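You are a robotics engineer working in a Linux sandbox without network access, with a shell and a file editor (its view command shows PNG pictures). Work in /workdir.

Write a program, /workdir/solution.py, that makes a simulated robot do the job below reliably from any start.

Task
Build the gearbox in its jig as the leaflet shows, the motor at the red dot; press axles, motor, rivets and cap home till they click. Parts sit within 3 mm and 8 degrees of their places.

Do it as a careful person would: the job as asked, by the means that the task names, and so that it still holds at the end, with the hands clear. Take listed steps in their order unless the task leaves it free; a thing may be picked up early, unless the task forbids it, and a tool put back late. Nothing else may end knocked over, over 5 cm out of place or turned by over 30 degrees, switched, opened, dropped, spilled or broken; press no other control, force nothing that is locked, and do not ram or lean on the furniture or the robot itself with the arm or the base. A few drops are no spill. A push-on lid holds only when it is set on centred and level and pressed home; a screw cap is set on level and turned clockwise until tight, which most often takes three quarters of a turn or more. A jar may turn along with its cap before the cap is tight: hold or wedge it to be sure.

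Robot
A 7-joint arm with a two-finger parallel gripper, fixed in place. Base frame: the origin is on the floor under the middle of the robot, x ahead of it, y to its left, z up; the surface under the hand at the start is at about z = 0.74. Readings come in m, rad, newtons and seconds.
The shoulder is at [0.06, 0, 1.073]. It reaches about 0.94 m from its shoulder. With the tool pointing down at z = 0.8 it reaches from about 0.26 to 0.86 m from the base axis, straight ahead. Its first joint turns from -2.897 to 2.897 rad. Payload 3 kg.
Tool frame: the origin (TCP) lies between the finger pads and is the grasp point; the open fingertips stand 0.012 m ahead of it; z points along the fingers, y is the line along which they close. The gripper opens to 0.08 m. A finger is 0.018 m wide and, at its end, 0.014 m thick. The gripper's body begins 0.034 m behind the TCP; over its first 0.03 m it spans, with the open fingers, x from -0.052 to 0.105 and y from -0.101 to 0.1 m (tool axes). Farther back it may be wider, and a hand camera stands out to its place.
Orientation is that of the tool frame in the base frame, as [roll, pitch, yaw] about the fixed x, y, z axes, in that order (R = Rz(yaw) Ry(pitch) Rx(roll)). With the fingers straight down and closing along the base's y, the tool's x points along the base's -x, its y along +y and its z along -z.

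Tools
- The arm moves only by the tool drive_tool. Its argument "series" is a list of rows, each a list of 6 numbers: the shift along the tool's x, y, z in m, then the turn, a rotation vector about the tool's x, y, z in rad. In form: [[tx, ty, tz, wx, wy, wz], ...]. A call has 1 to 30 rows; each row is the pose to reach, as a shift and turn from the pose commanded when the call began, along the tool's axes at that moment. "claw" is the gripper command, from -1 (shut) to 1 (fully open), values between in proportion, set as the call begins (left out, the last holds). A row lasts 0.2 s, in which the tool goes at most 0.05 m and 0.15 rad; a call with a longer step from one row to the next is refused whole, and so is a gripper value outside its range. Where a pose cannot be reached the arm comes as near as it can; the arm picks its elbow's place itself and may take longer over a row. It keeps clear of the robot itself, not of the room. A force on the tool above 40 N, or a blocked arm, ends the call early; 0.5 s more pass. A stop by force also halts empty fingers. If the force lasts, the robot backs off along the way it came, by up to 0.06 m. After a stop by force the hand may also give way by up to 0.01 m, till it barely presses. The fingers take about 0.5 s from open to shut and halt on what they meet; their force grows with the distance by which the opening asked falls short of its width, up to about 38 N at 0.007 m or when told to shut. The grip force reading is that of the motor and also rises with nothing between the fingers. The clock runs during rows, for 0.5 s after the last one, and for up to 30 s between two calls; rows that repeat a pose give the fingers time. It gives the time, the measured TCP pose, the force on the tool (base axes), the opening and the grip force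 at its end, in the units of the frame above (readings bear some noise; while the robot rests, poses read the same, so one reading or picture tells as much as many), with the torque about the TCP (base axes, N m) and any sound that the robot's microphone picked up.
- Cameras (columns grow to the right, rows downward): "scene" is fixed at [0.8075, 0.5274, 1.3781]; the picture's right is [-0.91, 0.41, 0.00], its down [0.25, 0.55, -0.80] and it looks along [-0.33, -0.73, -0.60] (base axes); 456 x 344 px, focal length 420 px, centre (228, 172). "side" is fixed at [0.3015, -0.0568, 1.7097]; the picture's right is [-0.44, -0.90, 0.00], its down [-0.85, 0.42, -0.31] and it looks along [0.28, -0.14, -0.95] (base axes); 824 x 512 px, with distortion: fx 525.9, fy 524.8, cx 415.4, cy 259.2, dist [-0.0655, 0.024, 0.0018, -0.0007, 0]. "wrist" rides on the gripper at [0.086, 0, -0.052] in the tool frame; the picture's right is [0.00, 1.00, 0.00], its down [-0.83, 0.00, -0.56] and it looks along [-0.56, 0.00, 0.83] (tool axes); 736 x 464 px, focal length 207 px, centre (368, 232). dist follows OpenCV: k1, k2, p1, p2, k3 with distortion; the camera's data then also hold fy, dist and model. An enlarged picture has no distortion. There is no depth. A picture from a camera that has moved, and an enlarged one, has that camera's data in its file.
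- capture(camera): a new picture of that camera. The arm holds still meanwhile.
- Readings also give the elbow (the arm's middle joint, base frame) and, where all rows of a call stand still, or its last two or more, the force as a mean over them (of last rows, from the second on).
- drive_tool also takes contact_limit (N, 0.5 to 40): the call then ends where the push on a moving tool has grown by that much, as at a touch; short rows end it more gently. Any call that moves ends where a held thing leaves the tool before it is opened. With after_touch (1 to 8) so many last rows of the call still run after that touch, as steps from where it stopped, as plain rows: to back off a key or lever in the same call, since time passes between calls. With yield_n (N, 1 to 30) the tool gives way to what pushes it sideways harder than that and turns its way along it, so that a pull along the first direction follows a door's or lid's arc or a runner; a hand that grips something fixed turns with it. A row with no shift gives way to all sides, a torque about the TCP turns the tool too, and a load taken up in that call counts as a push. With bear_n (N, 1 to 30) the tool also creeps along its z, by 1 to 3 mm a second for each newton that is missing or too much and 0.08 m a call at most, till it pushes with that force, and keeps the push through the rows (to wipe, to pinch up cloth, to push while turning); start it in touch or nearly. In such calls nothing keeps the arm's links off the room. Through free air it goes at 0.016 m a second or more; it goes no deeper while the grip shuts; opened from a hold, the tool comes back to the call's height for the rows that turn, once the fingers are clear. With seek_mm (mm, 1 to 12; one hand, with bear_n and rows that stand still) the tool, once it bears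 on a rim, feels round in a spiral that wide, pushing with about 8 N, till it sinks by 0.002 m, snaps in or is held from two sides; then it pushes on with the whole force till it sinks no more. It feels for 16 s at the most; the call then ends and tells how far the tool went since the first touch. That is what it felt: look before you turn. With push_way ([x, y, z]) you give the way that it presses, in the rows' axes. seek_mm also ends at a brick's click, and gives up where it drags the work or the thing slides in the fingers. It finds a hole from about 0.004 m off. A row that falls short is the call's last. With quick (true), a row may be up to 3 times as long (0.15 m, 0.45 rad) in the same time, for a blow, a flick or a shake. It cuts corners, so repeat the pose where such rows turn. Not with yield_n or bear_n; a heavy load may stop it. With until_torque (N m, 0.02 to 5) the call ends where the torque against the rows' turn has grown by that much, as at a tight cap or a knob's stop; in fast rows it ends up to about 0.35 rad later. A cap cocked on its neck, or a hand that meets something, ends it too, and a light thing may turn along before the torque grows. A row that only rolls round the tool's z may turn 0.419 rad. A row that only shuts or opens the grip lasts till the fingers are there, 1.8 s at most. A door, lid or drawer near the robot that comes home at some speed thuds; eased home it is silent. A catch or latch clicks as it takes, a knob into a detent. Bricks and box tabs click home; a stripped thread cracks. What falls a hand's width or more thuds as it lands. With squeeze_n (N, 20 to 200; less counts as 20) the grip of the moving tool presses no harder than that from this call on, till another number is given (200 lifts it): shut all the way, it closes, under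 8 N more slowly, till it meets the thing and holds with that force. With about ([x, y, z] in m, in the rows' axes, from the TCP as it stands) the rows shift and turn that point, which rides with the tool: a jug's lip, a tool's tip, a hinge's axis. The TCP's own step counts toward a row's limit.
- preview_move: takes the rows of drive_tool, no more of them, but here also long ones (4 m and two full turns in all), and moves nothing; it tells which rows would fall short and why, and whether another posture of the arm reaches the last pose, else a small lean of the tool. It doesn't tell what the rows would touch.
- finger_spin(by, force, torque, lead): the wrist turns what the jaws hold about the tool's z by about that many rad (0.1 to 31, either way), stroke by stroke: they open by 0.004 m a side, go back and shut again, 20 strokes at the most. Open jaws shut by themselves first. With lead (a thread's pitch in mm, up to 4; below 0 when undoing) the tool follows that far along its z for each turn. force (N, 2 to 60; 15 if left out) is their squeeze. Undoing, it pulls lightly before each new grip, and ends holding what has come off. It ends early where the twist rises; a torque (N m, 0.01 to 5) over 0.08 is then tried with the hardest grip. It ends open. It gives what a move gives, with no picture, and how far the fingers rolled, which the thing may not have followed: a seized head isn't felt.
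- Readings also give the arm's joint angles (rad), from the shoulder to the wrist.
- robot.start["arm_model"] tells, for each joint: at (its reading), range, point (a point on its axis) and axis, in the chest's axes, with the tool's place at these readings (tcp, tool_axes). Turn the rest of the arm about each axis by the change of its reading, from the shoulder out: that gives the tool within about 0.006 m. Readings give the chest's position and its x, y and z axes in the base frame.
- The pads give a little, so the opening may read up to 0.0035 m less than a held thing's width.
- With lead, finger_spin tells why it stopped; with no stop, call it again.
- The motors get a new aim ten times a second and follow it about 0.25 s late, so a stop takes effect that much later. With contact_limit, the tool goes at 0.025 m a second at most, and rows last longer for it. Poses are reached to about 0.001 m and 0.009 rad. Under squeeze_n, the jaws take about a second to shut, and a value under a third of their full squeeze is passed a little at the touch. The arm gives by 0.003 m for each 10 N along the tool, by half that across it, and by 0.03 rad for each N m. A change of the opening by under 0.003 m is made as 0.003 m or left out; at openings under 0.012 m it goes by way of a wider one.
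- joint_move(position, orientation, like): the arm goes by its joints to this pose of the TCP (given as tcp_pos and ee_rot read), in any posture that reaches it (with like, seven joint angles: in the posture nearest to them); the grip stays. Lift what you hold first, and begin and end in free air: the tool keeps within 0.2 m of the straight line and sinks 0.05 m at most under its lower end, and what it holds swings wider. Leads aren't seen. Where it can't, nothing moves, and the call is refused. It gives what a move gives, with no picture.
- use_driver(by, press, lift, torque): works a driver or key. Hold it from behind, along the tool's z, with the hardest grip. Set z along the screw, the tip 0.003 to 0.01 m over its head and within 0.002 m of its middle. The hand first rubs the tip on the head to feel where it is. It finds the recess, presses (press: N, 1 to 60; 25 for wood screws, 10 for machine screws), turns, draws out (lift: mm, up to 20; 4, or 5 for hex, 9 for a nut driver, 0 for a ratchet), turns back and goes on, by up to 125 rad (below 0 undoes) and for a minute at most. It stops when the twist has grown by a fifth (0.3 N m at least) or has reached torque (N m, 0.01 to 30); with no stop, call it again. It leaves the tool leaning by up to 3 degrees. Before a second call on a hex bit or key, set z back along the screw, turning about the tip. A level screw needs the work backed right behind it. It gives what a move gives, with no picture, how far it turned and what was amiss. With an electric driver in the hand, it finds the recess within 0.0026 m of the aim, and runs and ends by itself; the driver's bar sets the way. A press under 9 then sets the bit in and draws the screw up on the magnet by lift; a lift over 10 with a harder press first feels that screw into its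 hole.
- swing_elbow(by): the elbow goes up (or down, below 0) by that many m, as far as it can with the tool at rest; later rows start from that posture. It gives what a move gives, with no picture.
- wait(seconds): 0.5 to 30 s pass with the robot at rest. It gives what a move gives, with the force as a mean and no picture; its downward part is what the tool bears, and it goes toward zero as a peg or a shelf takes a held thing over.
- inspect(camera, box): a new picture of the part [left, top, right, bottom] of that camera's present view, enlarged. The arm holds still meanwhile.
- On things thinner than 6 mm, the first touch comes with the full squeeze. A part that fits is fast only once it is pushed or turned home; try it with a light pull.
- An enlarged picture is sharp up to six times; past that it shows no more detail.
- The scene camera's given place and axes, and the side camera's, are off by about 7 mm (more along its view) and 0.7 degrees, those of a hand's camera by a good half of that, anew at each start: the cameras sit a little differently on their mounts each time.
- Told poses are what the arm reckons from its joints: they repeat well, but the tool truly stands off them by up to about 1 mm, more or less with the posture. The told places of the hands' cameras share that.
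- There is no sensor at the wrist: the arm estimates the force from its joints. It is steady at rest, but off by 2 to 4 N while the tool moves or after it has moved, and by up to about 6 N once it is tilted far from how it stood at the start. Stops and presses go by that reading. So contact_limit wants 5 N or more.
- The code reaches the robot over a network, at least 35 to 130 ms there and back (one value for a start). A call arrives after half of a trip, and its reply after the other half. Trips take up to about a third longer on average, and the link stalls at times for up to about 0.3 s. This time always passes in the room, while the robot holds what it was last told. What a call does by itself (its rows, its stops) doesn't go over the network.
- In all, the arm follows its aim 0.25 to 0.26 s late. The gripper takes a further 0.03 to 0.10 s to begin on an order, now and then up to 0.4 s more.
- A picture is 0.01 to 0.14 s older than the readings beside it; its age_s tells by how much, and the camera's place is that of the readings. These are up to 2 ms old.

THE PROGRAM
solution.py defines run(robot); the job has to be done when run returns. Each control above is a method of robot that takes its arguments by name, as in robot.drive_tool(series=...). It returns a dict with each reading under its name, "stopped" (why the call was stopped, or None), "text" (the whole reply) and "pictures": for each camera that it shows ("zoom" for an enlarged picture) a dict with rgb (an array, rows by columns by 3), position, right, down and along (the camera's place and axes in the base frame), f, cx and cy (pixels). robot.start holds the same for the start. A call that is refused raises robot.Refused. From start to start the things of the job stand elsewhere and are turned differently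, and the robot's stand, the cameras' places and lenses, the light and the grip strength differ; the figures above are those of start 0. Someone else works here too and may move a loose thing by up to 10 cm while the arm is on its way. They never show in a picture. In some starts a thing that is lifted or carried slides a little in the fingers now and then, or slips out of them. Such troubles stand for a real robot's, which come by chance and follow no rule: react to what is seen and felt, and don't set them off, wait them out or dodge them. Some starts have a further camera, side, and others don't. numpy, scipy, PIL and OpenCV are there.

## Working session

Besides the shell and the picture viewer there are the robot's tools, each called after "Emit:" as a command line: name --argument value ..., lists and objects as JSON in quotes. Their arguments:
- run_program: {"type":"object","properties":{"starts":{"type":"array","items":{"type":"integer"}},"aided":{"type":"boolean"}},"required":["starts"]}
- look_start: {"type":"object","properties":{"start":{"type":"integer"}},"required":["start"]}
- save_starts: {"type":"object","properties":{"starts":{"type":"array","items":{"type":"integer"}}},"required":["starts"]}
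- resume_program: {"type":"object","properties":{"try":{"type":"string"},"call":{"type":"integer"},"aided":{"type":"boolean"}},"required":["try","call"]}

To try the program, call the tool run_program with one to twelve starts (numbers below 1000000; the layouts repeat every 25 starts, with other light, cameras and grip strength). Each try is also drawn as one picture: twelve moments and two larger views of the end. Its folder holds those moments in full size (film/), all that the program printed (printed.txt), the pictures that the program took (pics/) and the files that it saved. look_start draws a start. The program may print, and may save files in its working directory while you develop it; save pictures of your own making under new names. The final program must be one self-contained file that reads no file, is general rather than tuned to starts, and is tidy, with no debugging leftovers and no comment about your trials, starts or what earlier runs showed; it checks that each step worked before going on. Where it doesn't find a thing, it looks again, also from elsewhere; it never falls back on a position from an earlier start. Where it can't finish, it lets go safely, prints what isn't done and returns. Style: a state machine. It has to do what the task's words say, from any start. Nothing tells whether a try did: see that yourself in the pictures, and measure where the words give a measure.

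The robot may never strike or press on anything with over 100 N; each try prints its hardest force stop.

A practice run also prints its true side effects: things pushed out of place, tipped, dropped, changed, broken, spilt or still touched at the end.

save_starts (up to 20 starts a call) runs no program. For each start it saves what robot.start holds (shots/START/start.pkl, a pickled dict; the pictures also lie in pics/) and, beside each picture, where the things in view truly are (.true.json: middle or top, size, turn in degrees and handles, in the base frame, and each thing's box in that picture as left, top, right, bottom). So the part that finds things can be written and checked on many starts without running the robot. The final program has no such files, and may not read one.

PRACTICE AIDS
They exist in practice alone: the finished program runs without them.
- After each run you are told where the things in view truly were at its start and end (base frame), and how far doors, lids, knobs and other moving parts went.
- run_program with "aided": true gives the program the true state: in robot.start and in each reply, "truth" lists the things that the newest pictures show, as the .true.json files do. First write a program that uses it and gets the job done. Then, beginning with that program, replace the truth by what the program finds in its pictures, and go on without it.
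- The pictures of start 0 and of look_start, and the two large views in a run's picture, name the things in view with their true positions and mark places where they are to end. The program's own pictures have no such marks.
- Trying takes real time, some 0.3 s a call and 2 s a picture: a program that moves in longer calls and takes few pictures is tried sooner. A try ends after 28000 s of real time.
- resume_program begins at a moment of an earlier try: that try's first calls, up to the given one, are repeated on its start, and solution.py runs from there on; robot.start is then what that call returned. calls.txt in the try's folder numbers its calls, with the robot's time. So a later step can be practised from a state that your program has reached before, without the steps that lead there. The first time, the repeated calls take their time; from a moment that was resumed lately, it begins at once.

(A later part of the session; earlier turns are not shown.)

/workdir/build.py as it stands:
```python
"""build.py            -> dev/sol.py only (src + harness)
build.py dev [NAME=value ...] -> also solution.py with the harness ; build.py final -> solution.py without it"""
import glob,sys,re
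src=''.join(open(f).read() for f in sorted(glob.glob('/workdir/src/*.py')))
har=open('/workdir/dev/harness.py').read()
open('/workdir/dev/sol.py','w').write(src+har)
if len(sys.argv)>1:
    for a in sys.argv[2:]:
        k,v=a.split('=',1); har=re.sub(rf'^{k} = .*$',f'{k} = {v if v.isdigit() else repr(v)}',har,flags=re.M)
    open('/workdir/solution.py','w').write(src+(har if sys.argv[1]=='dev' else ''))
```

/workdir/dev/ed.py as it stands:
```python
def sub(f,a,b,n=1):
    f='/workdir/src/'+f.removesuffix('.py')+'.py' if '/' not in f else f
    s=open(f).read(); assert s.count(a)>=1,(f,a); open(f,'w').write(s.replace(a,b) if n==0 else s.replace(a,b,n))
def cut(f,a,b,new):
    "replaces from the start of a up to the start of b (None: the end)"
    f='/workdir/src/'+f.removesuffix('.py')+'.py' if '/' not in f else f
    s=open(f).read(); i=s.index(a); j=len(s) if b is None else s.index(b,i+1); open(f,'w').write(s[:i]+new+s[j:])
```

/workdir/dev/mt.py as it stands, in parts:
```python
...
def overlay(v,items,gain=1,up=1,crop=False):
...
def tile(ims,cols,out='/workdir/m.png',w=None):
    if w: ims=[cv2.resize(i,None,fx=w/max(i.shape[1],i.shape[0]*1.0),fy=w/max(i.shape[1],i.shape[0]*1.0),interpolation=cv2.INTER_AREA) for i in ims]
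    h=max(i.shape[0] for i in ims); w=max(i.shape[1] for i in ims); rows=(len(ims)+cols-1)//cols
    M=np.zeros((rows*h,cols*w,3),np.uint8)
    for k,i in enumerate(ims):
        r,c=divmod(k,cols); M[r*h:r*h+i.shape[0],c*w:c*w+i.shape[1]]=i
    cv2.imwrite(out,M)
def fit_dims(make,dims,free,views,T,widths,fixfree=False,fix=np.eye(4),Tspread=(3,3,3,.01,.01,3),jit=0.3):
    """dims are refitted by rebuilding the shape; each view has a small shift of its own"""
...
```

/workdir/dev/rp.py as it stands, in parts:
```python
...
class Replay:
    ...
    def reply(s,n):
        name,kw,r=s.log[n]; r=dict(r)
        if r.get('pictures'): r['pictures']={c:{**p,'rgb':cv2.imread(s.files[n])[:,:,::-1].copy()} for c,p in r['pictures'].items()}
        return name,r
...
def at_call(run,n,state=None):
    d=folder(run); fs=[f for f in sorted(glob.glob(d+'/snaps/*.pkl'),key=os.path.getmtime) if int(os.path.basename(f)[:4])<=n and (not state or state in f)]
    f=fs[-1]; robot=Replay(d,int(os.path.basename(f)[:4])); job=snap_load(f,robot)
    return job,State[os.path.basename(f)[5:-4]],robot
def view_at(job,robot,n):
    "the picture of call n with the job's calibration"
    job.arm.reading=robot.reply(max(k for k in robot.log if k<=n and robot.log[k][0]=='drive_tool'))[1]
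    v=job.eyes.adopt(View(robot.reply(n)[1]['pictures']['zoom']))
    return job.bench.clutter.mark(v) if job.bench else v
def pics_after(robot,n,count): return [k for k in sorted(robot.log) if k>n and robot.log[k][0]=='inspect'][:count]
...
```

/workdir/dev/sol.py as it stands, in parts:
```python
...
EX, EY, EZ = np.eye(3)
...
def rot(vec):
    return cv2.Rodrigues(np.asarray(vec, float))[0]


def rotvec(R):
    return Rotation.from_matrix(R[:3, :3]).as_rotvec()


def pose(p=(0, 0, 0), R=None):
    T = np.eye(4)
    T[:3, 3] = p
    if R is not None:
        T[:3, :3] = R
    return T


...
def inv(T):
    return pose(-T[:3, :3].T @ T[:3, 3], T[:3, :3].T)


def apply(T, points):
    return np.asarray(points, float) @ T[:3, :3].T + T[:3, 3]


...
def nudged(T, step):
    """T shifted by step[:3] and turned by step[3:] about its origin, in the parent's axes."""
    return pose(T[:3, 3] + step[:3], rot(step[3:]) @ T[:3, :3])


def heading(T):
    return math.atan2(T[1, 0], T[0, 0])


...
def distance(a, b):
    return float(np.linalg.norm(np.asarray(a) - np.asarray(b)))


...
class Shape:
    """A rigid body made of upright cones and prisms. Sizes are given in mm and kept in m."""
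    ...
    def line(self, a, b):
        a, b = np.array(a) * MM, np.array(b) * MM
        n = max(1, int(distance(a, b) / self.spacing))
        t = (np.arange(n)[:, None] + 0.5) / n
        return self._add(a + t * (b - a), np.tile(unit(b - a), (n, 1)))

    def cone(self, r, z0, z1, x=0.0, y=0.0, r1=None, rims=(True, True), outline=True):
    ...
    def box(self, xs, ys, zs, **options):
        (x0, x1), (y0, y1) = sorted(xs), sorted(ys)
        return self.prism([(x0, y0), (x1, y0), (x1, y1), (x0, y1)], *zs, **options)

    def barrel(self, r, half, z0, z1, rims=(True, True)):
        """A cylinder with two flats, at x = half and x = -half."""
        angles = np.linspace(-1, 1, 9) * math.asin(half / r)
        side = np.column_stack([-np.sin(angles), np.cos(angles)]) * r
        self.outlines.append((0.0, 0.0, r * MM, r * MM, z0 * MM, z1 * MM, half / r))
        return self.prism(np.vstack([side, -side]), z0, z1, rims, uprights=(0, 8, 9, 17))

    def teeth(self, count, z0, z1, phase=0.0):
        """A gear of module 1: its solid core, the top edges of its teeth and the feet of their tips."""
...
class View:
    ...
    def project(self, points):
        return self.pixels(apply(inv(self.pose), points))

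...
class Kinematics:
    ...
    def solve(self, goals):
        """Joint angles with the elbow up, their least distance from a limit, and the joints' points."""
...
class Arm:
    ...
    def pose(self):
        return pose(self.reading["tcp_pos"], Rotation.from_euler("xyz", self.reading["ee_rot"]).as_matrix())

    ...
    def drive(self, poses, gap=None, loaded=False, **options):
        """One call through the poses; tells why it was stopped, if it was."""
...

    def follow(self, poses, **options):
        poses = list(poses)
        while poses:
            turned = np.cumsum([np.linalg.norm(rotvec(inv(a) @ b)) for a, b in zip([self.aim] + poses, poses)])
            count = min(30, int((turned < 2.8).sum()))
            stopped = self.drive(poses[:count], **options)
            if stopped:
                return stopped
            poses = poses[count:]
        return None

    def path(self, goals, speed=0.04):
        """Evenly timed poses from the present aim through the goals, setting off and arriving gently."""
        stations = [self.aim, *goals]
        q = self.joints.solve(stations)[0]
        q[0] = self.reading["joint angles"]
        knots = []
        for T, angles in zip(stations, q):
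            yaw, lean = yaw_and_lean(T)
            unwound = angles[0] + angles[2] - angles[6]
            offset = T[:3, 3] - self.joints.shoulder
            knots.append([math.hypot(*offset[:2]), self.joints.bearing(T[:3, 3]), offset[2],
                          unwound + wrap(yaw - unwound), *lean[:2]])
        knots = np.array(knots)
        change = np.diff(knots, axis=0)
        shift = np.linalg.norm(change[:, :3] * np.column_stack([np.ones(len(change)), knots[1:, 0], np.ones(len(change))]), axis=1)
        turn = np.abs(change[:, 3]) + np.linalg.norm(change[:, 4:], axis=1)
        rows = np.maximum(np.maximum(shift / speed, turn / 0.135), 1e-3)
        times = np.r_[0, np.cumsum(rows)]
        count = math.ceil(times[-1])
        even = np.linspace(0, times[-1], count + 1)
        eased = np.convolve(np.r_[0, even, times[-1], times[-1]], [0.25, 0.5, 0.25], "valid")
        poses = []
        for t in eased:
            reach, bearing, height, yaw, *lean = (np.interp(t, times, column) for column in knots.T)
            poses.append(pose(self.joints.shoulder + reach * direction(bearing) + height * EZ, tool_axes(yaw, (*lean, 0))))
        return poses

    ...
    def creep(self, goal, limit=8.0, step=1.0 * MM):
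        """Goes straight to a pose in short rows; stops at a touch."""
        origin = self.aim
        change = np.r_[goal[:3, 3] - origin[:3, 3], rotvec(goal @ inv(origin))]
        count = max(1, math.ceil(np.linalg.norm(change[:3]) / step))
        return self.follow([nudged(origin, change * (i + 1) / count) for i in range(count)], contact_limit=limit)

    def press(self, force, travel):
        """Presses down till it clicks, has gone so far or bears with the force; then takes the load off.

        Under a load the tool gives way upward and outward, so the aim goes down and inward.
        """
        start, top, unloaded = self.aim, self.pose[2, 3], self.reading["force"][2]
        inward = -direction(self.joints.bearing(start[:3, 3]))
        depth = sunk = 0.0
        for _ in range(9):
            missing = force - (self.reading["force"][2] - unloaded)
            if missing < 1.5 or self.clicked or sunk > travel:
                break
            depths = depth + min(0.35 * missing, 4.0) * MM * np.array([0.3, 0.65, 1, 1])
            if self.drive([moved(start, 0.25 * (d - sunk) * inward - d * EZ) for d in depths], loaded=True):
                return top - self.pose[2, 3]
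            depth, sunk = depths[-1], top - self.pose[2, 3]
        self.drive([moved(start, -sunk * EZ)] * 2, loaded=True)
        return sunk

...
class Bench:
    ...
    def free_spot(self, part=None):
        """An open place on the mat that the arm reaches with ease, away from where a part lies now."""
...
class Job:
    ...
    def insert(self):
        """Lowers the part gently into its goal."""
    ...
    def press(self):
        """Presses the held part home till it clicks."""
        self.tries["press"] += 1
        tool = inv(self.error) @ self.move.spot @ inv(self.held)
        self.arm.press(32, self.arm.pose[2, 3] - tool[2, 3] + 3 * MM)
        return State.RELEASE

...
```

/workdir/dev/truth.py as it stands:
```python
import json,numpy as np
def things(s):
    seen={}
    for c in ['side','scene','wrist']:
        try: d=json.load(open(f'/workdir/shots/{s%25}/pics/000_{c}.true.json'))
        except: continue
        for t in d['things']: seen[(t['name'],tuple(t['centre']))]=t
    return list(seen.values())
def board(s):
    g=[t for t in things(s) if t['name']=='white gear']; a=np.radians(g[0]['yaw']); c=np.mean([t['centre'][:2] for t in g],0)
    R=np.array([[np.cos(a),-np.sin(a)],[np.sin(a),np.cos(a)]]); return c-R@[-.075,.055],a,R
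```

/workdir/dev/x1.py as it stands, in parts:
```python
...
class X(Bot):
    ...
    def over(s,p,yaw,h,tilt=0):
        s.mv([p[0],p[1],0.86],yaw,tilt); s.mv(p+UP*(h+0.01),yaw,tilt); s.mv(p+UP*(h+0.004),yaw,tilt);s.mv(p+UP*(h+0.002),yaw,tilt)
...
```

```bash
cd /workdir; cat dev/harness.py dev/ed.py dev/mt.py dev/pv.py; cat dev/t25.py | head -40
```

```text
# ---- development harness (not part of the final program)
import pickle, time, os, sys, traceback, io
np.set_printoptions(precision=2, suppress=True, linewidth=170)
_G = globals()
def _named():
    d = {}
    for k, v in list(_G.items()):
        if isinstance(v, (Kind, Shape, Step)) or isinstance(v, type) and v.__module__ == __name__: d[k] = v
        if k in ('SLEEVES', 'STEPS'):
            for i, x in enumerate(v): d[f'{k}{i}'] = x
    return d
def snap_dump(job, path):
    ids = {id(v): k for k, v in _named().items()}; ids[id(job.robot)] = 'robot'
    class P(pickle.Pickler):
        def persistent_id(self, o): return ids.get(id(o))
    lens = job.eyes.lens; rgb = lens.rgb; lens.rgb = None; rd = job.arm.reading; job.arm.reading = {k: v for k, v in rd.items() if k != 'pictures'}
    with open(path, 'wb') as f: P(f).dump(job)
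    lens.rgb = rgb; job.arm.reading = rd
def snap_load(path, robot):
    d = _named(); d['robot'] = robot
    class U(pickle.Unpickler):
        def persistent_load(self, k): return d[k]
    return U(open(path, 'rb')).load()
class Recorder:
    def __init__(s, robot, n=0): s._r, s.start, s.Refused, s.n, s.log, s.t = robot, robot.start, robot.Refused, n, {}, 0
    def __getattr__(s, name):
        def call(**kw):
            r = getattr(s._r, name)(**kw); s.n += 1; s.t = r.get('time', s.t)
            keep = dict(r)
            if r.get('pictures'): keep['pictures'] = {c: {k: v for k, v in p.items() if k != 'rgb'} for c, p in r['pictures'].items()}
            s.log[s.n] = (name, kw, keep)
            if name == 'drive_tool' and (r.get('stopped') or r.get('heard') or 'bear_n' in kw or r['force'][2] > 6):
                LOG(f"    #{s.n} {[f'{k}={v}' for k, v in kw.items() if k not in ('series', 'push_way')]} {str(r.get('stopped') or '')[:40][11:]} {r.get('heard') or ''} p={np.array(r['tcp_pos'])*1000} F={np.round(r['force'])} {r.get('the tool went since the first touch') or ''}")
            return r
        return call
_LOG = []
def LOG(*a): _LOG.append(' '.join(map(str, a)))
def describe(job):
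    p = job.part
    if not p or not job.bench: return ''
    s = f"{p.kind.name} b={apply(inv(job.bench.board.pose), p.middle) / MM} t{tilt_of(p.pose) / DEG:.0f}"
    if p.kind is job.step.kind:
        o = job.offset_from_seat()
        if o[0] < 10: s += f" seat{np.array(o)}"
    return s
_fit_pose, _identify = fit_pose, identify
_quiet = [0]
def fit_pose(views, kind, T, *a, **k):
    R, met = _fit_pose(views, kind, T, *a, **k)
    if not _quiet[0]: LOG(f"    fit {kind.name} met={met:.2f} d={(at(R, z=kind.height/2) - at(T, z=kind.height/2)) / MM} r={rotvec(R @ inv(T)) / DEG}")
    return R, met
def identify(kind, centre, *a, **k):
    _quiet[0] += 1; s, T = _identify(kind, centre, *a, **k); _quiet[0] -= 1
    if k.get('close', True): LOG(f"    identify {kind.name} score={s:.2f} d={(at(T, z=kind.height/2) - centre) / MM} tilt={tilt_of(T) / DEG:.0f}")
    return s, T
_fih = Job.find_in_hand
def find_in_hand(self, view):
    b = self.held; n = len(_LOG); _fih(self, view); mets = [l.split('met=')[1][:4] for l in _LOG[n:]]; del _LOG[n:]; z = self.part.kind.height / 2
    LOG(f"    hand {' '.join(mets)} d={(at(self.held, z=z) - at(b, z=z)) / MM} r={rotvec(self.held @ inv(b)) / DEG}")
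Job.find_in_hand = find_in_hand
_register = Bench.register
def register(self, views, fixture):
    C, met = _register(self, views, fixture); c = fixture.pose[:3, 3]
    LOG(f"    register met={met:.2f} d={(apply(C, c) - c) / MM} r={heading(C) / DEG:.2f}"); return C, met
Bench.register = register
def traced(job, state, robot, save=True):
    if save: snap_dump(job, f'snaps/{robot.n:04d}_{state.name}.pkl')
    t = time.process_time(); n = robot.n; at_ = len(_LOG)
    nxt = job.enter(state)
    extra = ''
    if state is State.PLAN and job.move:
        m = job.move; put = m.spot @ inv(m.part) @ m.tool; c = inv(m.tool) @ m.part
        extra = f" goal={m.goal.name} cost={m.cost:.1f} w={m.width:.1f} rough={m.rough} tilt {angle_between(m.tool[:3, 2], -EZ) / DEG:.0f}->{angle_between(put[:3, 2], -EZ) / DEG:.0f} lift={(m.spot[2, 3] - m.goal.seat[2, 3]) / MM:.1f} mid={at(c, z=job.part.kind.height / 2) / MM}"
    if state is State.PICK: extra = f" gap={job.arm.gap / MM:.1f}"
    if state in (State.SURVEY, State.SEARCH) and job.bench:
        extra = ' ' + '; '.join(f"{p.kind.name}{np.round(apply(inv(job.bench.board.pose), p.middle) / MM).astype(int)}" for p in job.bench.loose) + f" fix={job.eyes.fix[:3, 3] / MM}{rotvec(job.eyes.fix) / DEG}"
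    _LOG.insert(at_, f"[{n}] {state.name}->{nxt.name} {describe(job)}{extra} q3={job.arm.reading['joint angles'][2]:.2f} cpu={time.process_time() - t:.1f} t={robot.t:.0f}")
    return nxt
RESUME = None
STOP_AFTER = 99
def run(robot):
    os.makedirs('snaps', exist_ok=True); t0 = time.process_time(); counts = Counter()
    if RESUME:
        robot = Recorder(robot, int(os.path.basename(RESUME)[:4])); job = snap_load(RESUME, robot); state = State[os.path.basename(RESUME)[5:-4]]
    else:
        pickle.dump(robot.start, open('start.pkl', 'wb')); robot = Recorder(robot); job = Job(robot); state = State.SURVEY
    try:
        while state is not State.DONE:
            counts[state.name] += 1
            state = traced(job, state, robot)
            open('trace.txt', 'w').write('\n'.join(_LOG) + '\n')
            if job.bench and len(job.bench.built) >= STOP_AFTER and state is State.CHOOSE: state = State.FINISH
    except Exception:
        LOG(traceback.format_exc()); print(traceback.format_exc()[-500:])
    open('trace.txt', 'w').write('\n'.join(_LOG) + '\n'); pickle.dump(robot.log, open('log.pkl', 'wb'))
    print('built', len(job.bench.built) if job.bench else 0, 'cpu', round(time.process_time() - t0), {k: counts[k] for k in ('SEARCH', 'LOCATE', 'PICK', 'PRESS')})
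def sub(f,a,b,n=1):
    f='/workdir/src/'+f.removesuffix('.py')+'.py' if '/' not in f else f
    s=open(f).read(); assert s.count(a)>=1,(f,a); open(f,'w').write(s.replace(a,b) if n==0 else s.replace(a,b,n))
def cut(f,a,b,new):
    "replaces from the start of a up to the start of b (None: the end)"
    f='/workdir/src/'+f.removesuffix('.py')+'.py' if '/' not in f else f
    s=open(f).read(); i=s.index(a); j=len(s) if b is None else s.index(b,i+1); open(f,'w').write(s[:i]+new+s[j:])
import sys; sys.path.insert(0,'/workdir/dev')
from sol import *
import pickle
np.set_printoptions(precision=3,suppress=True,linewidth=170)
def load(*runs,fix=None):
    V={}
    for r in runs:
        for e in pickle.load(open(f'/workdir/runs/{r}/log.pkl','rb')):
            v=View(e['pic']); v.T=e['T']; v.gap=e['gap']; v.q=e['q']; V[e['name']]=v
            if fix is not None: v.pose=v.told@fix
    return V
def ortho(v,T,z,xs,ys,res,gain=1,grid=10):
    X,Y=np.meshgrid(np.arange(xs[0],xs[1],res),np.arange(ys[1],ys[0],-res))
    P=apply(T,np.dstack([X,Y,0*X+z])*MM)
    im=sample(v.rgb,v.project(P))[:,:,::-1]
    im=np.clip(im*float(gain),0,255).astype(np.uint8).copy()
    for x in range(int(np.ceil(xs[0]/grid))*grid,int(xs[1])+1,grid):
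        for y in range(int(np.ceil(ys[0]/grid))*grid,int(ys[1])+1,grid):
            c=(int(round((x-xs[0])/res)),int(round((ys[1]-y)/res)))
            cv2.drawMarker(im,c,(0,255,255) if x and y else (255,0,255),0,5,1)
    return im
def overlay(v,items,gain=1,up=1,crop=False):
    im=np.clip(v.rgb[:,:,::-1]*float(gain),0,255).astype(np.uint8).copy()
    im=cv2.resize(im,None,fx=up,fy=up,interpolation=cv2.INTER_CUBIC); allp=[]
    for k,(s,T) in enumerate(items):
        p,px,n=seen_edges(v,s,T,[o for j,o in enumerate(items) if j!=k])
        for u in (px+0.5)*up-0.5: cv2.circle(im,(int(round(u[0]*16)),int(round(u[1]*16))),10,(255,0,255),-1,cv2.LINE_AA,4); allp.append(u)
    if crop and allp:
        a=np.maximum(np.min(allp,0)-30,0).astype(int); b=(np.max(allp,0)+30).astype(int); im=im[a[1]:b[1],a[0]:b[0]]
    return im
def tile(ims,cols,out='/workdir/m.png',w=None):
    if w: ims=[cv2.resize(i,None,fx=w/max(i.shape[1],i.shape[0]*1.0),fy=w/max(i.shape[1],i.shape[0]*1.0),interpolation=cv2.INTER_AREA) for i in ims]
    h=max(i.shape[0] for i in ims); w=max(i.shape[1] for i in ims); rows=(len(ims)+cols-1)//cols
    M=np.zeros((rows*h,cols*w,3),np.uint8)
    for k,i in enumerate(ims):
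        r,c=divmod(k,cols); M[r*h:r*h+i.shape[0],c*w:c*w+i.shape[1]]=i
    cv2.imwrite(out,M)
def fit_dims(make,dims,free,views,T,widths,fixfree=False,fix=np.eye(4),Tspread=(3,3,3,.01,.01,3),jit=0.3):
    """dims are refitted by rebuilding the shape; each view has a small shift of its own"""
    dims=dict(dims); sp=np.r_[np.array(Tspread[:3])*MM,np.array(Tspread[3:])*DEG]
    nv=len(views); n=12+3*nv+len(free); x=np.zeros(n)
    spread=np.r_[sp,np.full(3,5e-3 if fixfree else 1e-7),np.full(3,1e-2 if fixfree else 1e-7),np.full(3*nv,jit*MM),np.full(len(free),2.0)]
    def cam(x,k): return moved(views[k].told@fix@nudged(np.eye(4),x[6:12]),x[12+3*k:15+3*k])
    def D(x): return {**dims,**{f:dims[f]+x[12+3*nv+i] for i,f in enumerate(free)}}
    for w in widths:
        S=make(D(x)); Ss=[make(D(x+1e-6*np.eye(n)[12+3*nv+i])) for i in range(len(free))]
        G=[]
        for k,v in enumerate(views):
            To=nudged(T,x[:6]); C=cam(x,k); pts,px,nr=seen_edges(v,S,To,(),C)
            if len(pts)<4: continue
            eye=apply(inv(To),C[:3,3]); allp=S.edges(eye)[0]
            idx=[int(np.argmin(((allp-p)**2).sum(1))) for p in pts]
            J=np.zeros((len(pts),n))
            for i in list(range(12))+list(range(12+3*k,15+3*k)):
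                y=x+1e-6*np.eye(n)[i]; J[:,i]=((v.pixels(apply(inv(cam(y,k))@nudged(T,y[:6]),pts))-px)*nr).sum(1)/1e-6
            for i,s in enumerate(Ss):
                a=s.edges(eye)[0]
                if len(a)==len(allp): J[:,12+3*nv+i]=((v.pixels(apply(inv(C)@To,a[idx]))-px)*nr).sum(1)/1e-6
            sc=v.f*MM/np.median(apply(inv(C)@To,pts)[:,2]); sg=max(w*sc,1.)
            G.append((J,*edge_peaks(v,px,nr,2.5*sg),np.full(len(pts),sg)))
        J,pk,st,sg=(np.concatenate(g) for g in zip(*G)); step=np.zeros(n)
        for _ in range(5):
            lk=st*np.exp(-.5*((pk-(J@step)[:,None])/sg[:,None])**2); W=lk/(lk.sum(1,keepdims=True)+.25)
            A=J.T@(J*(W.sum(1)/sg**2)[:,None])+np.diag(spread**-2.); step=np.linalg.solve(A,J.T@((W*pk).sum(1)/sg**2)-x/spread**2)
        x=x+step
    sd=np.sqrt(np.diag(np.linalg.inv(A)))
    print('met',round(lk.max(1).mean(),2),' '.join(f'{f}={D(x)[f]:.2f}({sd[12+3*nv+i]:.2f})' for i,f in enumerate(free)))
    To=nudged(T,x[:6]); print('pose',To[:3,3]*1000,rotvec(To)/DEG,'jitter max',np.abs(x[12:12+3*nv]*1000).max().round(2))
    if fixfree: print('fix',x[6:9]*1000,x[9:12]/DEG,'sd',sd[6:9]*1000,sd[9:12]/DEG)
    for k,v in enumerate(views): v.pose=cam(x,k)
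    return D(x),To,fix@nudged(np.eye(4),x[6:12])
"pv.py run call...: the pictures of these calls (or the next picture after), brightened"
from rp import *
d=folder(sys.argv[1]); R=Replay(d,0); ims=[]
for n in map(int,sys.argv[2:]):
    k=min(k for k in R.files if k>=n); im=cv2.imread(R.files[k]); g=min(3,190/np.percentile(im,95))
    im=np.uint8(np.clip(im*g,0,255)); cv2.putText(im,str(k),(5,25),0,0.8,(0,255,255),2); ims.append(im)
tile(ims,min(3,len(ims)) if len(ims)!=4 else 2,w=560 if len(ims)>4 else 700)
from dims import *
def pairs(run,lo,hi):
    d=folder(run); out=[]
    for f in sorted(glob.glob(d+'/snaps/*_ALIGN.pkl')+glob.glob(d+'/snaps/*_CHECK.pkl')):
        n=int(os.path.basename(f)[:4])
        if lo<=n<=hi:
            job,st,robot=at_call(run,n,f[-9:-4])
            if job.move.goal.name=='holder': continue
            vs=[view_at(job,robot,k) for k in pics_after(robot,robot.n,2)]
            if job.held is not None: job.part.pose=vs[0].tool@job.held
            yield n,job,vs
if __name__=='__main__':
  ms=STEPS[9]
  for run,lo,hi in (('020_start0',284,612),('020_start2',285,628),('020_start5',316,430)):
    V=[];O=[]
    for n,job,vs in pairs(run,lo,hi):
        b=job.bench; m=b.built.pop(ms); b.loose.append(m); C,met=b.register(vs,b.jig)
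        for v in vs: v.pose=C@v.pose; v.hand=v.hand+[t.solid for t in b.things(m)]; V.append(v)
    seat=b.seat(ms); T,met=base(V,MOTOR,seat,(2,2,2,1,1,2),(1,.6,.4,.25,.15)); R=inv(b.seat(STEPS[0]))@T
    print(run,len(V),met,R[:3,3]*1000,rotvec(R)/DEG,sorted({round(heading(inv(seat)@v.tool)/DEG/20)*20 for v in V}))
  ims=[]
  for run,n in (('020_start11',220),('020_start0',227),('020_start8',211)):
    job,st,robot=at_call(run,n,'LOCATE'); vs=[view_at(job,robot,k) for k in pics_after(robot,robot.n,2)]; p=job.part
    sc,T=ib(p.kind,p.middle,vs,job.bench.things(p),job.bench.floor,p.pose); ims+=[draw(v,MOTOR,T,sc,[],run) for v in vs]
  tile(ims,3,w=640)
```

```bash
cd /workdir; cat > /tmp/e1.py <<'EOF'
import sys; sys.path.insert(0,'/workdir/dev')
from ed import *
sub('a_head','''def heading(T):''','''def line_between(a, b, step, turn=0.14):
    """Poses on the straight way from a to b, no farther apart than a step (m) and a turn (rad)."""
    change = np.r_[b[:3, 3] - a[:3, 3], rotvec(b @ inv(a))]
    count = max(1, math.ceil(np.linalg.norm(change[:3]) / step), math.ceil(np.linalg.norm(change[3:]) / turn))
    return [nudged(a, change * (i + 1) / count) for i in range(count)]


def heading(T):''')
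cut('e_arm','    def follow(self','    def path(self','''    def follow(self, poses, **options):
        poses = [T for a, b in zip([self.aim, *poses], poses) for T in line_between(a, b, 0.045)]
        while poses:
            turned = np.cumsum([np.linalg.norm(rotvec(inv(a) @ b)) for a, b in zip([self.aim] + poses, poses)])
            count = min(30, int((turned < 2.8).sum()))
            stopped = self.drive(poses[:count], **options)
            if stopped:
                return stopped
            poses = line_between(self.aim, poses[count], 0.045) + poses[count + 1:] if poses[count:] else []
        return None

''')
sub('e_arm','''        shift = np.linalg.norm(change[:, :3] * np.column_stack([np.ones(len(change)), knots[1:, 0], np.ones(len(change))]), axis=1)
''','''        shift = np.hypot(np.hypot(change[:, 0], change[:, 2]), change[:, 1] * np.maximum(knots[1:, 0], knots[:-1, 0]))
''')
cut('e_arm','        origin = self.aim\n','    def press(self','''        return self.follow(line_between(self.aim, goal, step), contact_limit=limit)

    @property
    def contorted(self):
        """Whether the elbow has swung far out or the wrist has flipped over."""
        q = self.reading["joint angles"]
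        return abs(q[2]) > 1.1 or q[5] < 0.05 and abs(q[4]) > 1.1

    def unwind(self, T):
        """Goes to a pose by the joints, into the usual posture. Tells whether it could."""
        try:
            self.reading = self.robot.joint_move(position=T[:3, 3].tolist(), like=self.joints.solve([T])[0][0].tolist(),
                                                 orientation=Rotation.from_matrix(T[:3, :3]).as_euler("xyz").tolist())
        except self.robot.Refused:
            return False
        self.aim, self.doubt = self.pose, 2.0
        return not self.reading["stopped"]

''')
EOF
python /tmp/e1.py; python build.py; cd dev; cat > t26.py <<'EOF'
from rp import *
for run,n in (('020_start2',628),('020_start2',615),('020_start2',618),('020_start5',461),('020_start8',250),('020_start8',256)):
    job,st,robot=at_call(run,n); r=robot.reply(n)[1]; job.arm.reading=r; J=job.arm.joints; q=np.array(r['joint angles']); b=job.bench
    print(run,n,q,'model',J.solve([job.arm.pose])[0][0],'board',apply(inv(b.board.pose),job.arm.pose[:3,3])*1000,'free',apply(inv(b.board.pose),b.free_spot())*1000)
print(J.limits.T)
EOF
python t26.py
```

```text
020_start2 628 [-1.326  0.73   0.281  1.902 -2.032 -0.464  0.995] model [-0.777  0.425  0.     2.202  1.579  0.445 -2.242] board [-233.866 -100.355   98.491] free [-136.772 -223.337   -0.06 ]
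020_start2 615 [-1.463  0.579  0.562  2.187 -1.492  0.192  1.192] model [-0.702  0.466  0.     2.354  0.32  -0.117 -0.241] board [-232.731  -99.082   88.891] free [-136.772 -223.337   -0.06 ]
020_start2 618 [-1.26   0.742  0.216  1.873 -2.046 -0.476  1.037] model [-0.77   0.453  0.     2.185  1.549  0.426 -2.212] board [-233.791  -99.152   88.191] free [-136.772 -223.337   -0.06 ]
020_start5 461 [ 0.342  0.923 -0.023  1.567 -1.848 -0.435  1.285] model [ 0.612  0.728  0.     1.83   1.645  0.25  -1.997] board [ 20.78  -68.028  52.734] free [-265.465 -242.416   -0.096]
020_start8 250 [-1.897 -0.574  1.861  2.162  0.707  0.932 -0.88 ] model [ 0.024  0.18   0.     2.205  0.001  0.757 -0.399] board [-196.135 -121.451  200.174] free [-418.153 -278.037   -0.009]
020_start8 256 [-2.606 -1.035  1.918  1.939  1.134  1.098  0.464] model [-0.54   0.459  0.     2.025 -0.007  0.662  1.129] board [ 127.064 -151.059  119.362] free [-430.05  -286.188   -0.009]
[[-2.862 -1.728 -2.862  0.105 -2.862 -0.576 -3.648]
 [ 2.862  1.728  2.862  3.037  2.862  3.124  2.077]]
```

```bash
cd /workdir; python dev/an.py 020 | grep -i motor | cut -c1-330; echo; for r in 0 2 5 11; do grep -A6 "CHECK->" runs/020_start$r/trace.txt | awk '/CHECK->/{if(n)printf "%s:%s ",n,m; n=$3; m=0} /fit /{match($0,/met=[0-9.]+/); v=substr($0,RSTART+4,4); if(v>m&&c<99)m=v} END{print ""}'; done; python - <<'EOF'
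import sys; sys.path.insert(0,'/workdir/dev')
import truth,json
for s in (0,2,5,8,11):
    print(s,[ {k:v for k,v in t.items() if k!='box'} for t in truth.things(s) if 'motor' in t['name']])
EOF
```

```text
227 motor: L227(.47 t44) seat7.6,30/22 pick231>LOCATE[met=0.38 row 9: the forc gap=20.1] L236(.47 t41) seat1.4,25/16 pick240>LOCATE[met=0.32 gap=25.8] L242(.48 t39) seat1.5,25/14 pick246>LOCATE[met=0.31 gap=25.8] L248(.69 t74) seat3.9,52/22 C(0.1 1.1 0.6) home0.9,0/0 P17 * 
220 motor: L220(.56 t89) lying5.3,0/1 L234(.63 t89) seat5.4,30/59 C(0.3 3.7 3. ) home0.9,0/0 P33 C(0.2 3.1 4.3) home0.9,0/0 P32 C(0.1 3.1 5.7) home0.7,0/0 P31 C(0.2 2.5 3.8) seat0.7,8/8 A314(h.44 d1.0 r2 g.79) P38 C(0.1 1.5 2.6) home0.9,0/0 P35 
207 motor: L207(.61 t89) lying5.3,0/1 L222(.62 t89) lying8.4,0/1 L237(.64 t89) seat4.9,30/59 C( 0.2 -0.6 1.4) home0.9,0/0 P32 C(0.0 1.3 1.4) home0.9,0/0 P17 * 
246 motor: L246(.60 t90) lying6.8,0/1 L260(.67 t89) holder6.2,48/41 A271(h.61 d1.3 r3 g.70) L277(.63 t0) seat0.7,8/8 A288(h.67 d1.1 r1 g.73) P33 POP292 C(0.1 1.6 0.6) home0.9,0/0 P14 * 
211 motor: L211(.23 t90)>SEARCH SEARCH215 L233(.32 t90)>SEARCH SEARCH237 L255(.19 t90)>SEARCH TRACEBACK255

case:0.78 axle:0.82 axle:0.94 axle:0.94 axle:0.94 white:0.95 white:0.93 white:0.92 output:0.87 motor:0.78 motor:0.78 red:0.95 yellow:0.94 blue:0.96 plate:0.88 rivet:0.90 rivet:0.74 rivet:0.91 rivet:0.81 rivet:0.91 rivet:0.73 rivet:0.90 roller:0.88 
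case:0.78 axle:0.83 axle:0.92 axle:0.94 axle:0.90 white:0.96 white:0.92 white:0.92 output:0.85 motor:0.85 motor:0.78 motor:0.78 red:0.93 yellow:0.93 blue:0.94 plate:0.89 plate:0.86 rivet:0.90 rivet:0.71 rivet:0.94 rivet:0.68 rivet:0.91 rivet:0.69 rivet:0.89 roller:0.74 
case:0.75 axle:0.79 axle:0.94 axle:0.93 axle:0.94 white:0.96 white:0.91 white:0.91 output:0.84 motor:0.79 motor:0.77 red:0.93 yellow:0.88 blue:0.92 
case:0.82 axle:0.85 axle:0.95 axle:0.96 axle:0.96 white:0.97 white:0.94 white:0.92 output:0.89 motor:0.40 motor:0.59 motor:0.59 motor:0.53 motor:0.48 
0 [{'name': 'small motor', 'centre': [0.643, -0.067, 0.751], 'size': [0.015, 0.02, 0.032], 'yaw': 91.0, 'tilt': 73, 'foot_top_z': [0.737, 0.765]}]
2 [{'name': 'small motor', 'centre': [0.489, -0.486, 0.748], 'size': [0.015, 0.02, 0.032], 'yaw': 64.0, 'tilt': 90, 'foot_top_z': [0.74, 0.755]}]
5 [{'name': 'small motor', 'centre': [0.582, 0.49, 0.754], 'size': [0.015, 0.02, 0.032], 'yaw': -73.0, 'tilt': 90, 'foot_top_z': [0.745, 0.764]}]
8 [{'name': 'small motor', 'centre': [0.631, 0.013, 0.756], 'size': [0.015, 0.02, 0.032], 'yaw': -114.0, 'tilt': 90, 'foot_top_z': [0.747, 0.765]}]
11 [{'name': 'small motor', 'centre': [0.715, 0.08, 0.748], 'size': [0.015, 0.02, 0.032], 'yaw': -173.0, 'tilt': 90, 'foot_top_z': [0.74, 0.755]}]
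```

```bash
cd /workdir/dev; cat > t27.py <<'EOF'
from rp import *
ims=[]
for run,n in (('020_start0',227),('020_start0',248),('020_start2',207),('020_start5',246),('020_start11',220),('020_start2',237)):
    job,st,robot=at_call(run,n,'LOCATE'); p=job.part
    for k in pics_after(robot,robot.n,2):
        v=view_at(job,robot,k); c=v.project(p.middle); r=int(v.f*0.027/distance(v.eye,p.middle))
        im=cv2.getRectSubPix(v.rgb[:,:,::-1].copy(),(2*r,2*r),tuple(map(float,c))); g=min(3,220/np.percentile(im,98))
        ims.append(cv2.resize(np.uint8(np.clip(im*g,0,255)),(400,400),interpolation=cv2.INTER_CUBIC))
tile(ims,4)
EOF
python t27.py
```

```text
(no output)
```

View /workdir/m.png

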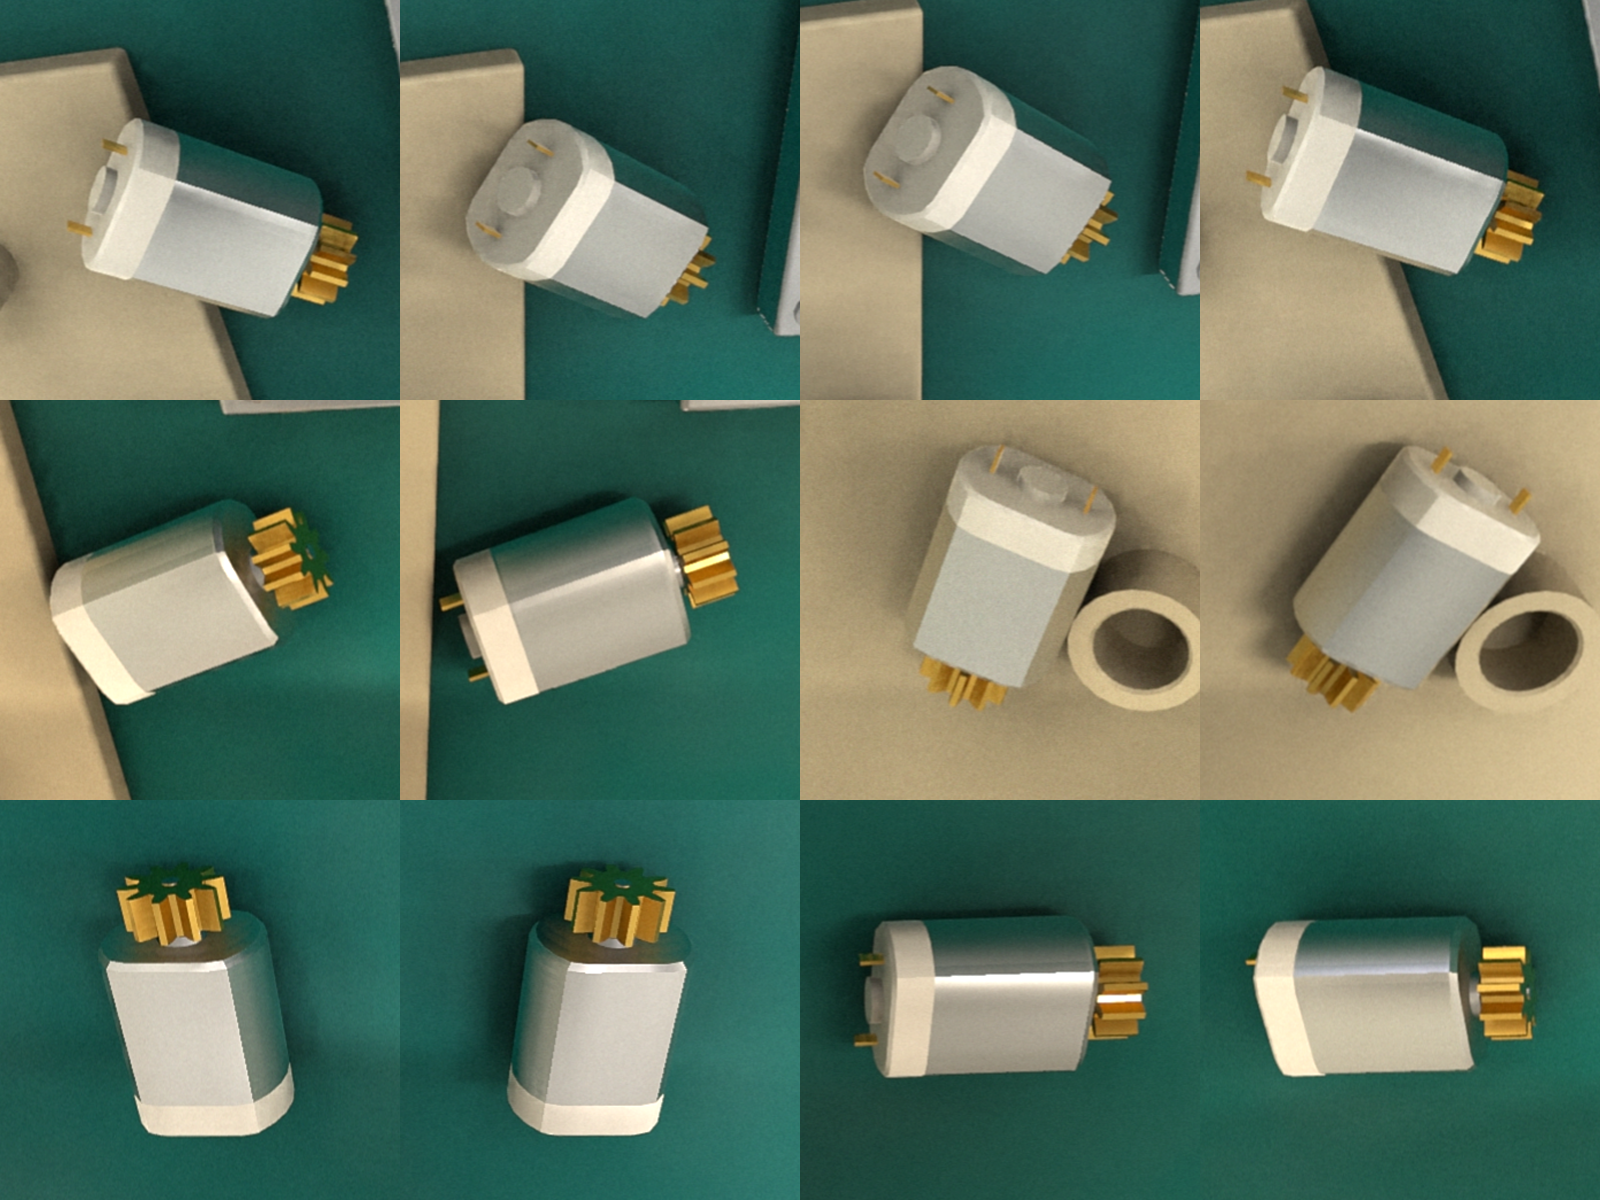

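```bash
cd /workdir/dev; cat dims.py | head -30; cat > t28.py <<'EOF'
from dims import *
def make(d):
    s=Shape(0.5,'pale').barrel(d['r'],d['h'],d['zc'],d['zt']).cone(d['rb'],d['zt'],d['zb'])
    s.barrel(d['r'],d['h'],d['z0'],d['zc'],rims=(True,False))
    s.teeth(10,d['p0'],d['p1'])
    for a in np.arange(10)*math.pi/5:
        for y in (-.3,.3): s.line(rot(EZ*a)@(d['rt'],y,d['p0']),rot(EZ*a)@(d['rt'],y,d['p1']))
    for y in (-1,1): s.box((-d['tx'],d['tx']),(y*d['ty']-.25,y*d['ty']+.25),(d['zt'],d['tz']))
    return s
D=dict(r=10.1,h=7.2,zc=26.7,zt=31.7,rb=3,zb=33.5,z0=7,p0=0.01,p1=5,rt=6,tx=.8,ty=6,tz=35)
ims=[]
for run,n in (('020_start0',248),('020_start2',207),('020_start5',246),('020_start11',220),('020_start2',237),('020_start5',260)):
    job,st,robot=at_call(run,n,'LOCATE'); p=job.part; vs=[view_at(job,robot,k) for k in pics_after(robot,robot.n,2)]
    sc,T=ib(p.kind,p.middle,vs,job.bench.things(p),job.bench.floor,p.pose)
    d,T,_=fit_dims(make,D,['h','zt','rb','zb','z0','p0','p1','rt','tx','ty','tz'],vs,T,(1,.7,.5,.35,.25,.2,.15),Tspread=(1,1,1,3,3,3),jit=.05)
    ims.append(overlay(vs[0],[(make(d),T)],1.2,1.5,True))
tile(ims,3,w=520)
EOF
python t28.py
```

```text
from fv import *
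from scipy.optimize import minimize
def loc(run,n):
    job,st,robot=at_call(run,n,'LOCATE'); p=job.part; vs=[view_at(job,robot,k) for k in pics_after(robot,robot.n,2)]
    sol._quiet[0]+=1; sc,T=ib(p.kind,p.middle,vs,job.bench.things(p),job.bench.floor,p.pose); sol._quiet[0]-=1
    return job,vs,T
def measure(mk,dims,free,vs,T,spread=(2,2,2,.01,.01,.01),others=(),widths=(0.6,0.4,0.3,0.2,0.15,0.1,0.1)):
    "fit with shapes whose point count is frozen by a fixed sampling"
    d=dict(dims); sp=np.r_[np.array(spread[:3])*MM,np.array(spread[3:])*DEG,np.full(len(free),1.0)]; x=np.zeros(len(sp))
    D=lambda x:{**dims,**{f:dims[f]+x[6+i] for i,f in enumerate(free)}}
    for w in widths:
        S=mk(D(x)); To=nudged(T,x[:6]); G=[]
        for v in vs:
            pts,px,nr=seen_edges(v,S,To,others); eye=apply(inv(To),v.eye); J=np.zeros((len(pts),len(x)))
            for i in range(6): J[:,i]=((v.project(apply(nudged(T,x[:6]+1e-6*np.eye(6)[i]),pts))-px)*nr).sum(1)/1e-6
            allp=S.edges(eye)[0]; idx=[int(np.argmin(((allp-p)**2).sum(1))) for p in pts]
            for i in range(len(free)):
                for h in (1e-4,-1e-4):
                    a=mk(D(x+h*np.eye(len(x))[6+i])).edges(eye)[0]
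                    if len(a)==len(allp): J[:,6+i]=((v.project(apply(To,a[idx]))-px)*nr).sum(1)/h; break
            sg=max(w*v.f*MM/distance(v.eye,To[:3,3]),1.); G.append((J,*edge_peaks(v,px,nr,2.5*sg),np.full(len(pts),sg)))
        J,pk,st,sg=(np.concatenate(g) for g in zip(*G)); step=np.zeros(len(x))
        for _ in range(5):
            lk=st*np.exp(-.5*((pk-(J@step)[:,None])/sg[:,None])**2); W=lk/(lk.sum(1,keepdims=True)+.25)
            step=np.linalg.solve(J.T@(J*(W.sum(1)/sg**2)[:,None])+np.diag(sp**-2.),J.T@((W*pk).sum(1)/sg**2)-x/sp**2)
        x=x+step
    print('met',round(lk.max(1).mean(),2),{f:round(float(D(x)[f]),2) for f in free},end=' ')
    return D(x),nudged(T,x[:6])
met 0.69 h=7.21(0.01) zt=31.70(2.00) rb=2.96(0.02) zb=33.30(0.03) z0=7.29(0.04) p0=0.01(2.00) p1=4.94(0.04) rt=6.04(0.02) tx=0.09(0.07) ty=6.07(0.02) tz=34.75(0.06)
pose [654.301 -53.121 748.84 ] [ 82.297  26.546 -96.952] jitter max 0.16
met 0.69 h=7.18(0.02) zt=31.70(2.00) rb=7.25(0.66) zb=31.77(0.05) z0=6.60(0.03) p0=0.01(2.00) p1=4.87(0.03) rt=6.04(0.01) tx=0.00(0.05) ty=6.68(0.04) tz=34.77(0.06)
pose [ 498.801 -472.792  741.282] [ 88.055  55.056 -87.293] jitter max 0.09
met 0.62 h=7.18(0.01) zt=31.70(2.00) rb=2.99(0.02) zb=33.30(0.03) z0=7.15(0.04) p0=0.01(2.00) p1=4.86(0.04) rt=5.96(0.02) tx=0.98(0.05) ty=6.01(0.02) tz=34.76(0.04)
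pose [599.319 496.227 752.364] [ 118.512   17.637 -118.866] jitter max 0.17
met 0.42 h=6.54(0.02) zt=31.70(2.00) rb=3.00(2.00) zb=33.50(2.00) z0=5.31(0.04) p0=0.01(2.00) p1=3.95(0.04) rt=6.25(0.02) tx=0.80(2.00) ty=6.00(2.00) tz=35.00(2.00)
pose [701.694  76.701 746.851] [-9.273 88.645  1.662] jitter max 0.09
met 0.51 h=7.03(0.02) zt=31.70(2.00) rb=3.88(0.06) zb=33.28(0.03) z0=7.92(0.03) p0=0.01(2.00) p1=5.75(0.03) rt=5.76(0.01) tx=0.89(0.06) ty=6.77(0.04) tz=34.60(0.05)
pose [ 289.846 -398.932  745.61 ] [ 111.92    34.583 -111.656] jitter max 0.06
met 0.48 h=6.17(0.03) zt=31.70(2.00) rb=3.04(0.04) zb=33.29(0.03) z0=6.71(0.03) p0=0.01(2.00) p1=5.17(0.03) rt=4.01(0.02) tx=0.01(0.07) ty=5.99(0.03) tz=34.50(0.06)
pose [459.334 340.664 746.231] [-99.387  33.975  96.996] jitter max 0.19
```

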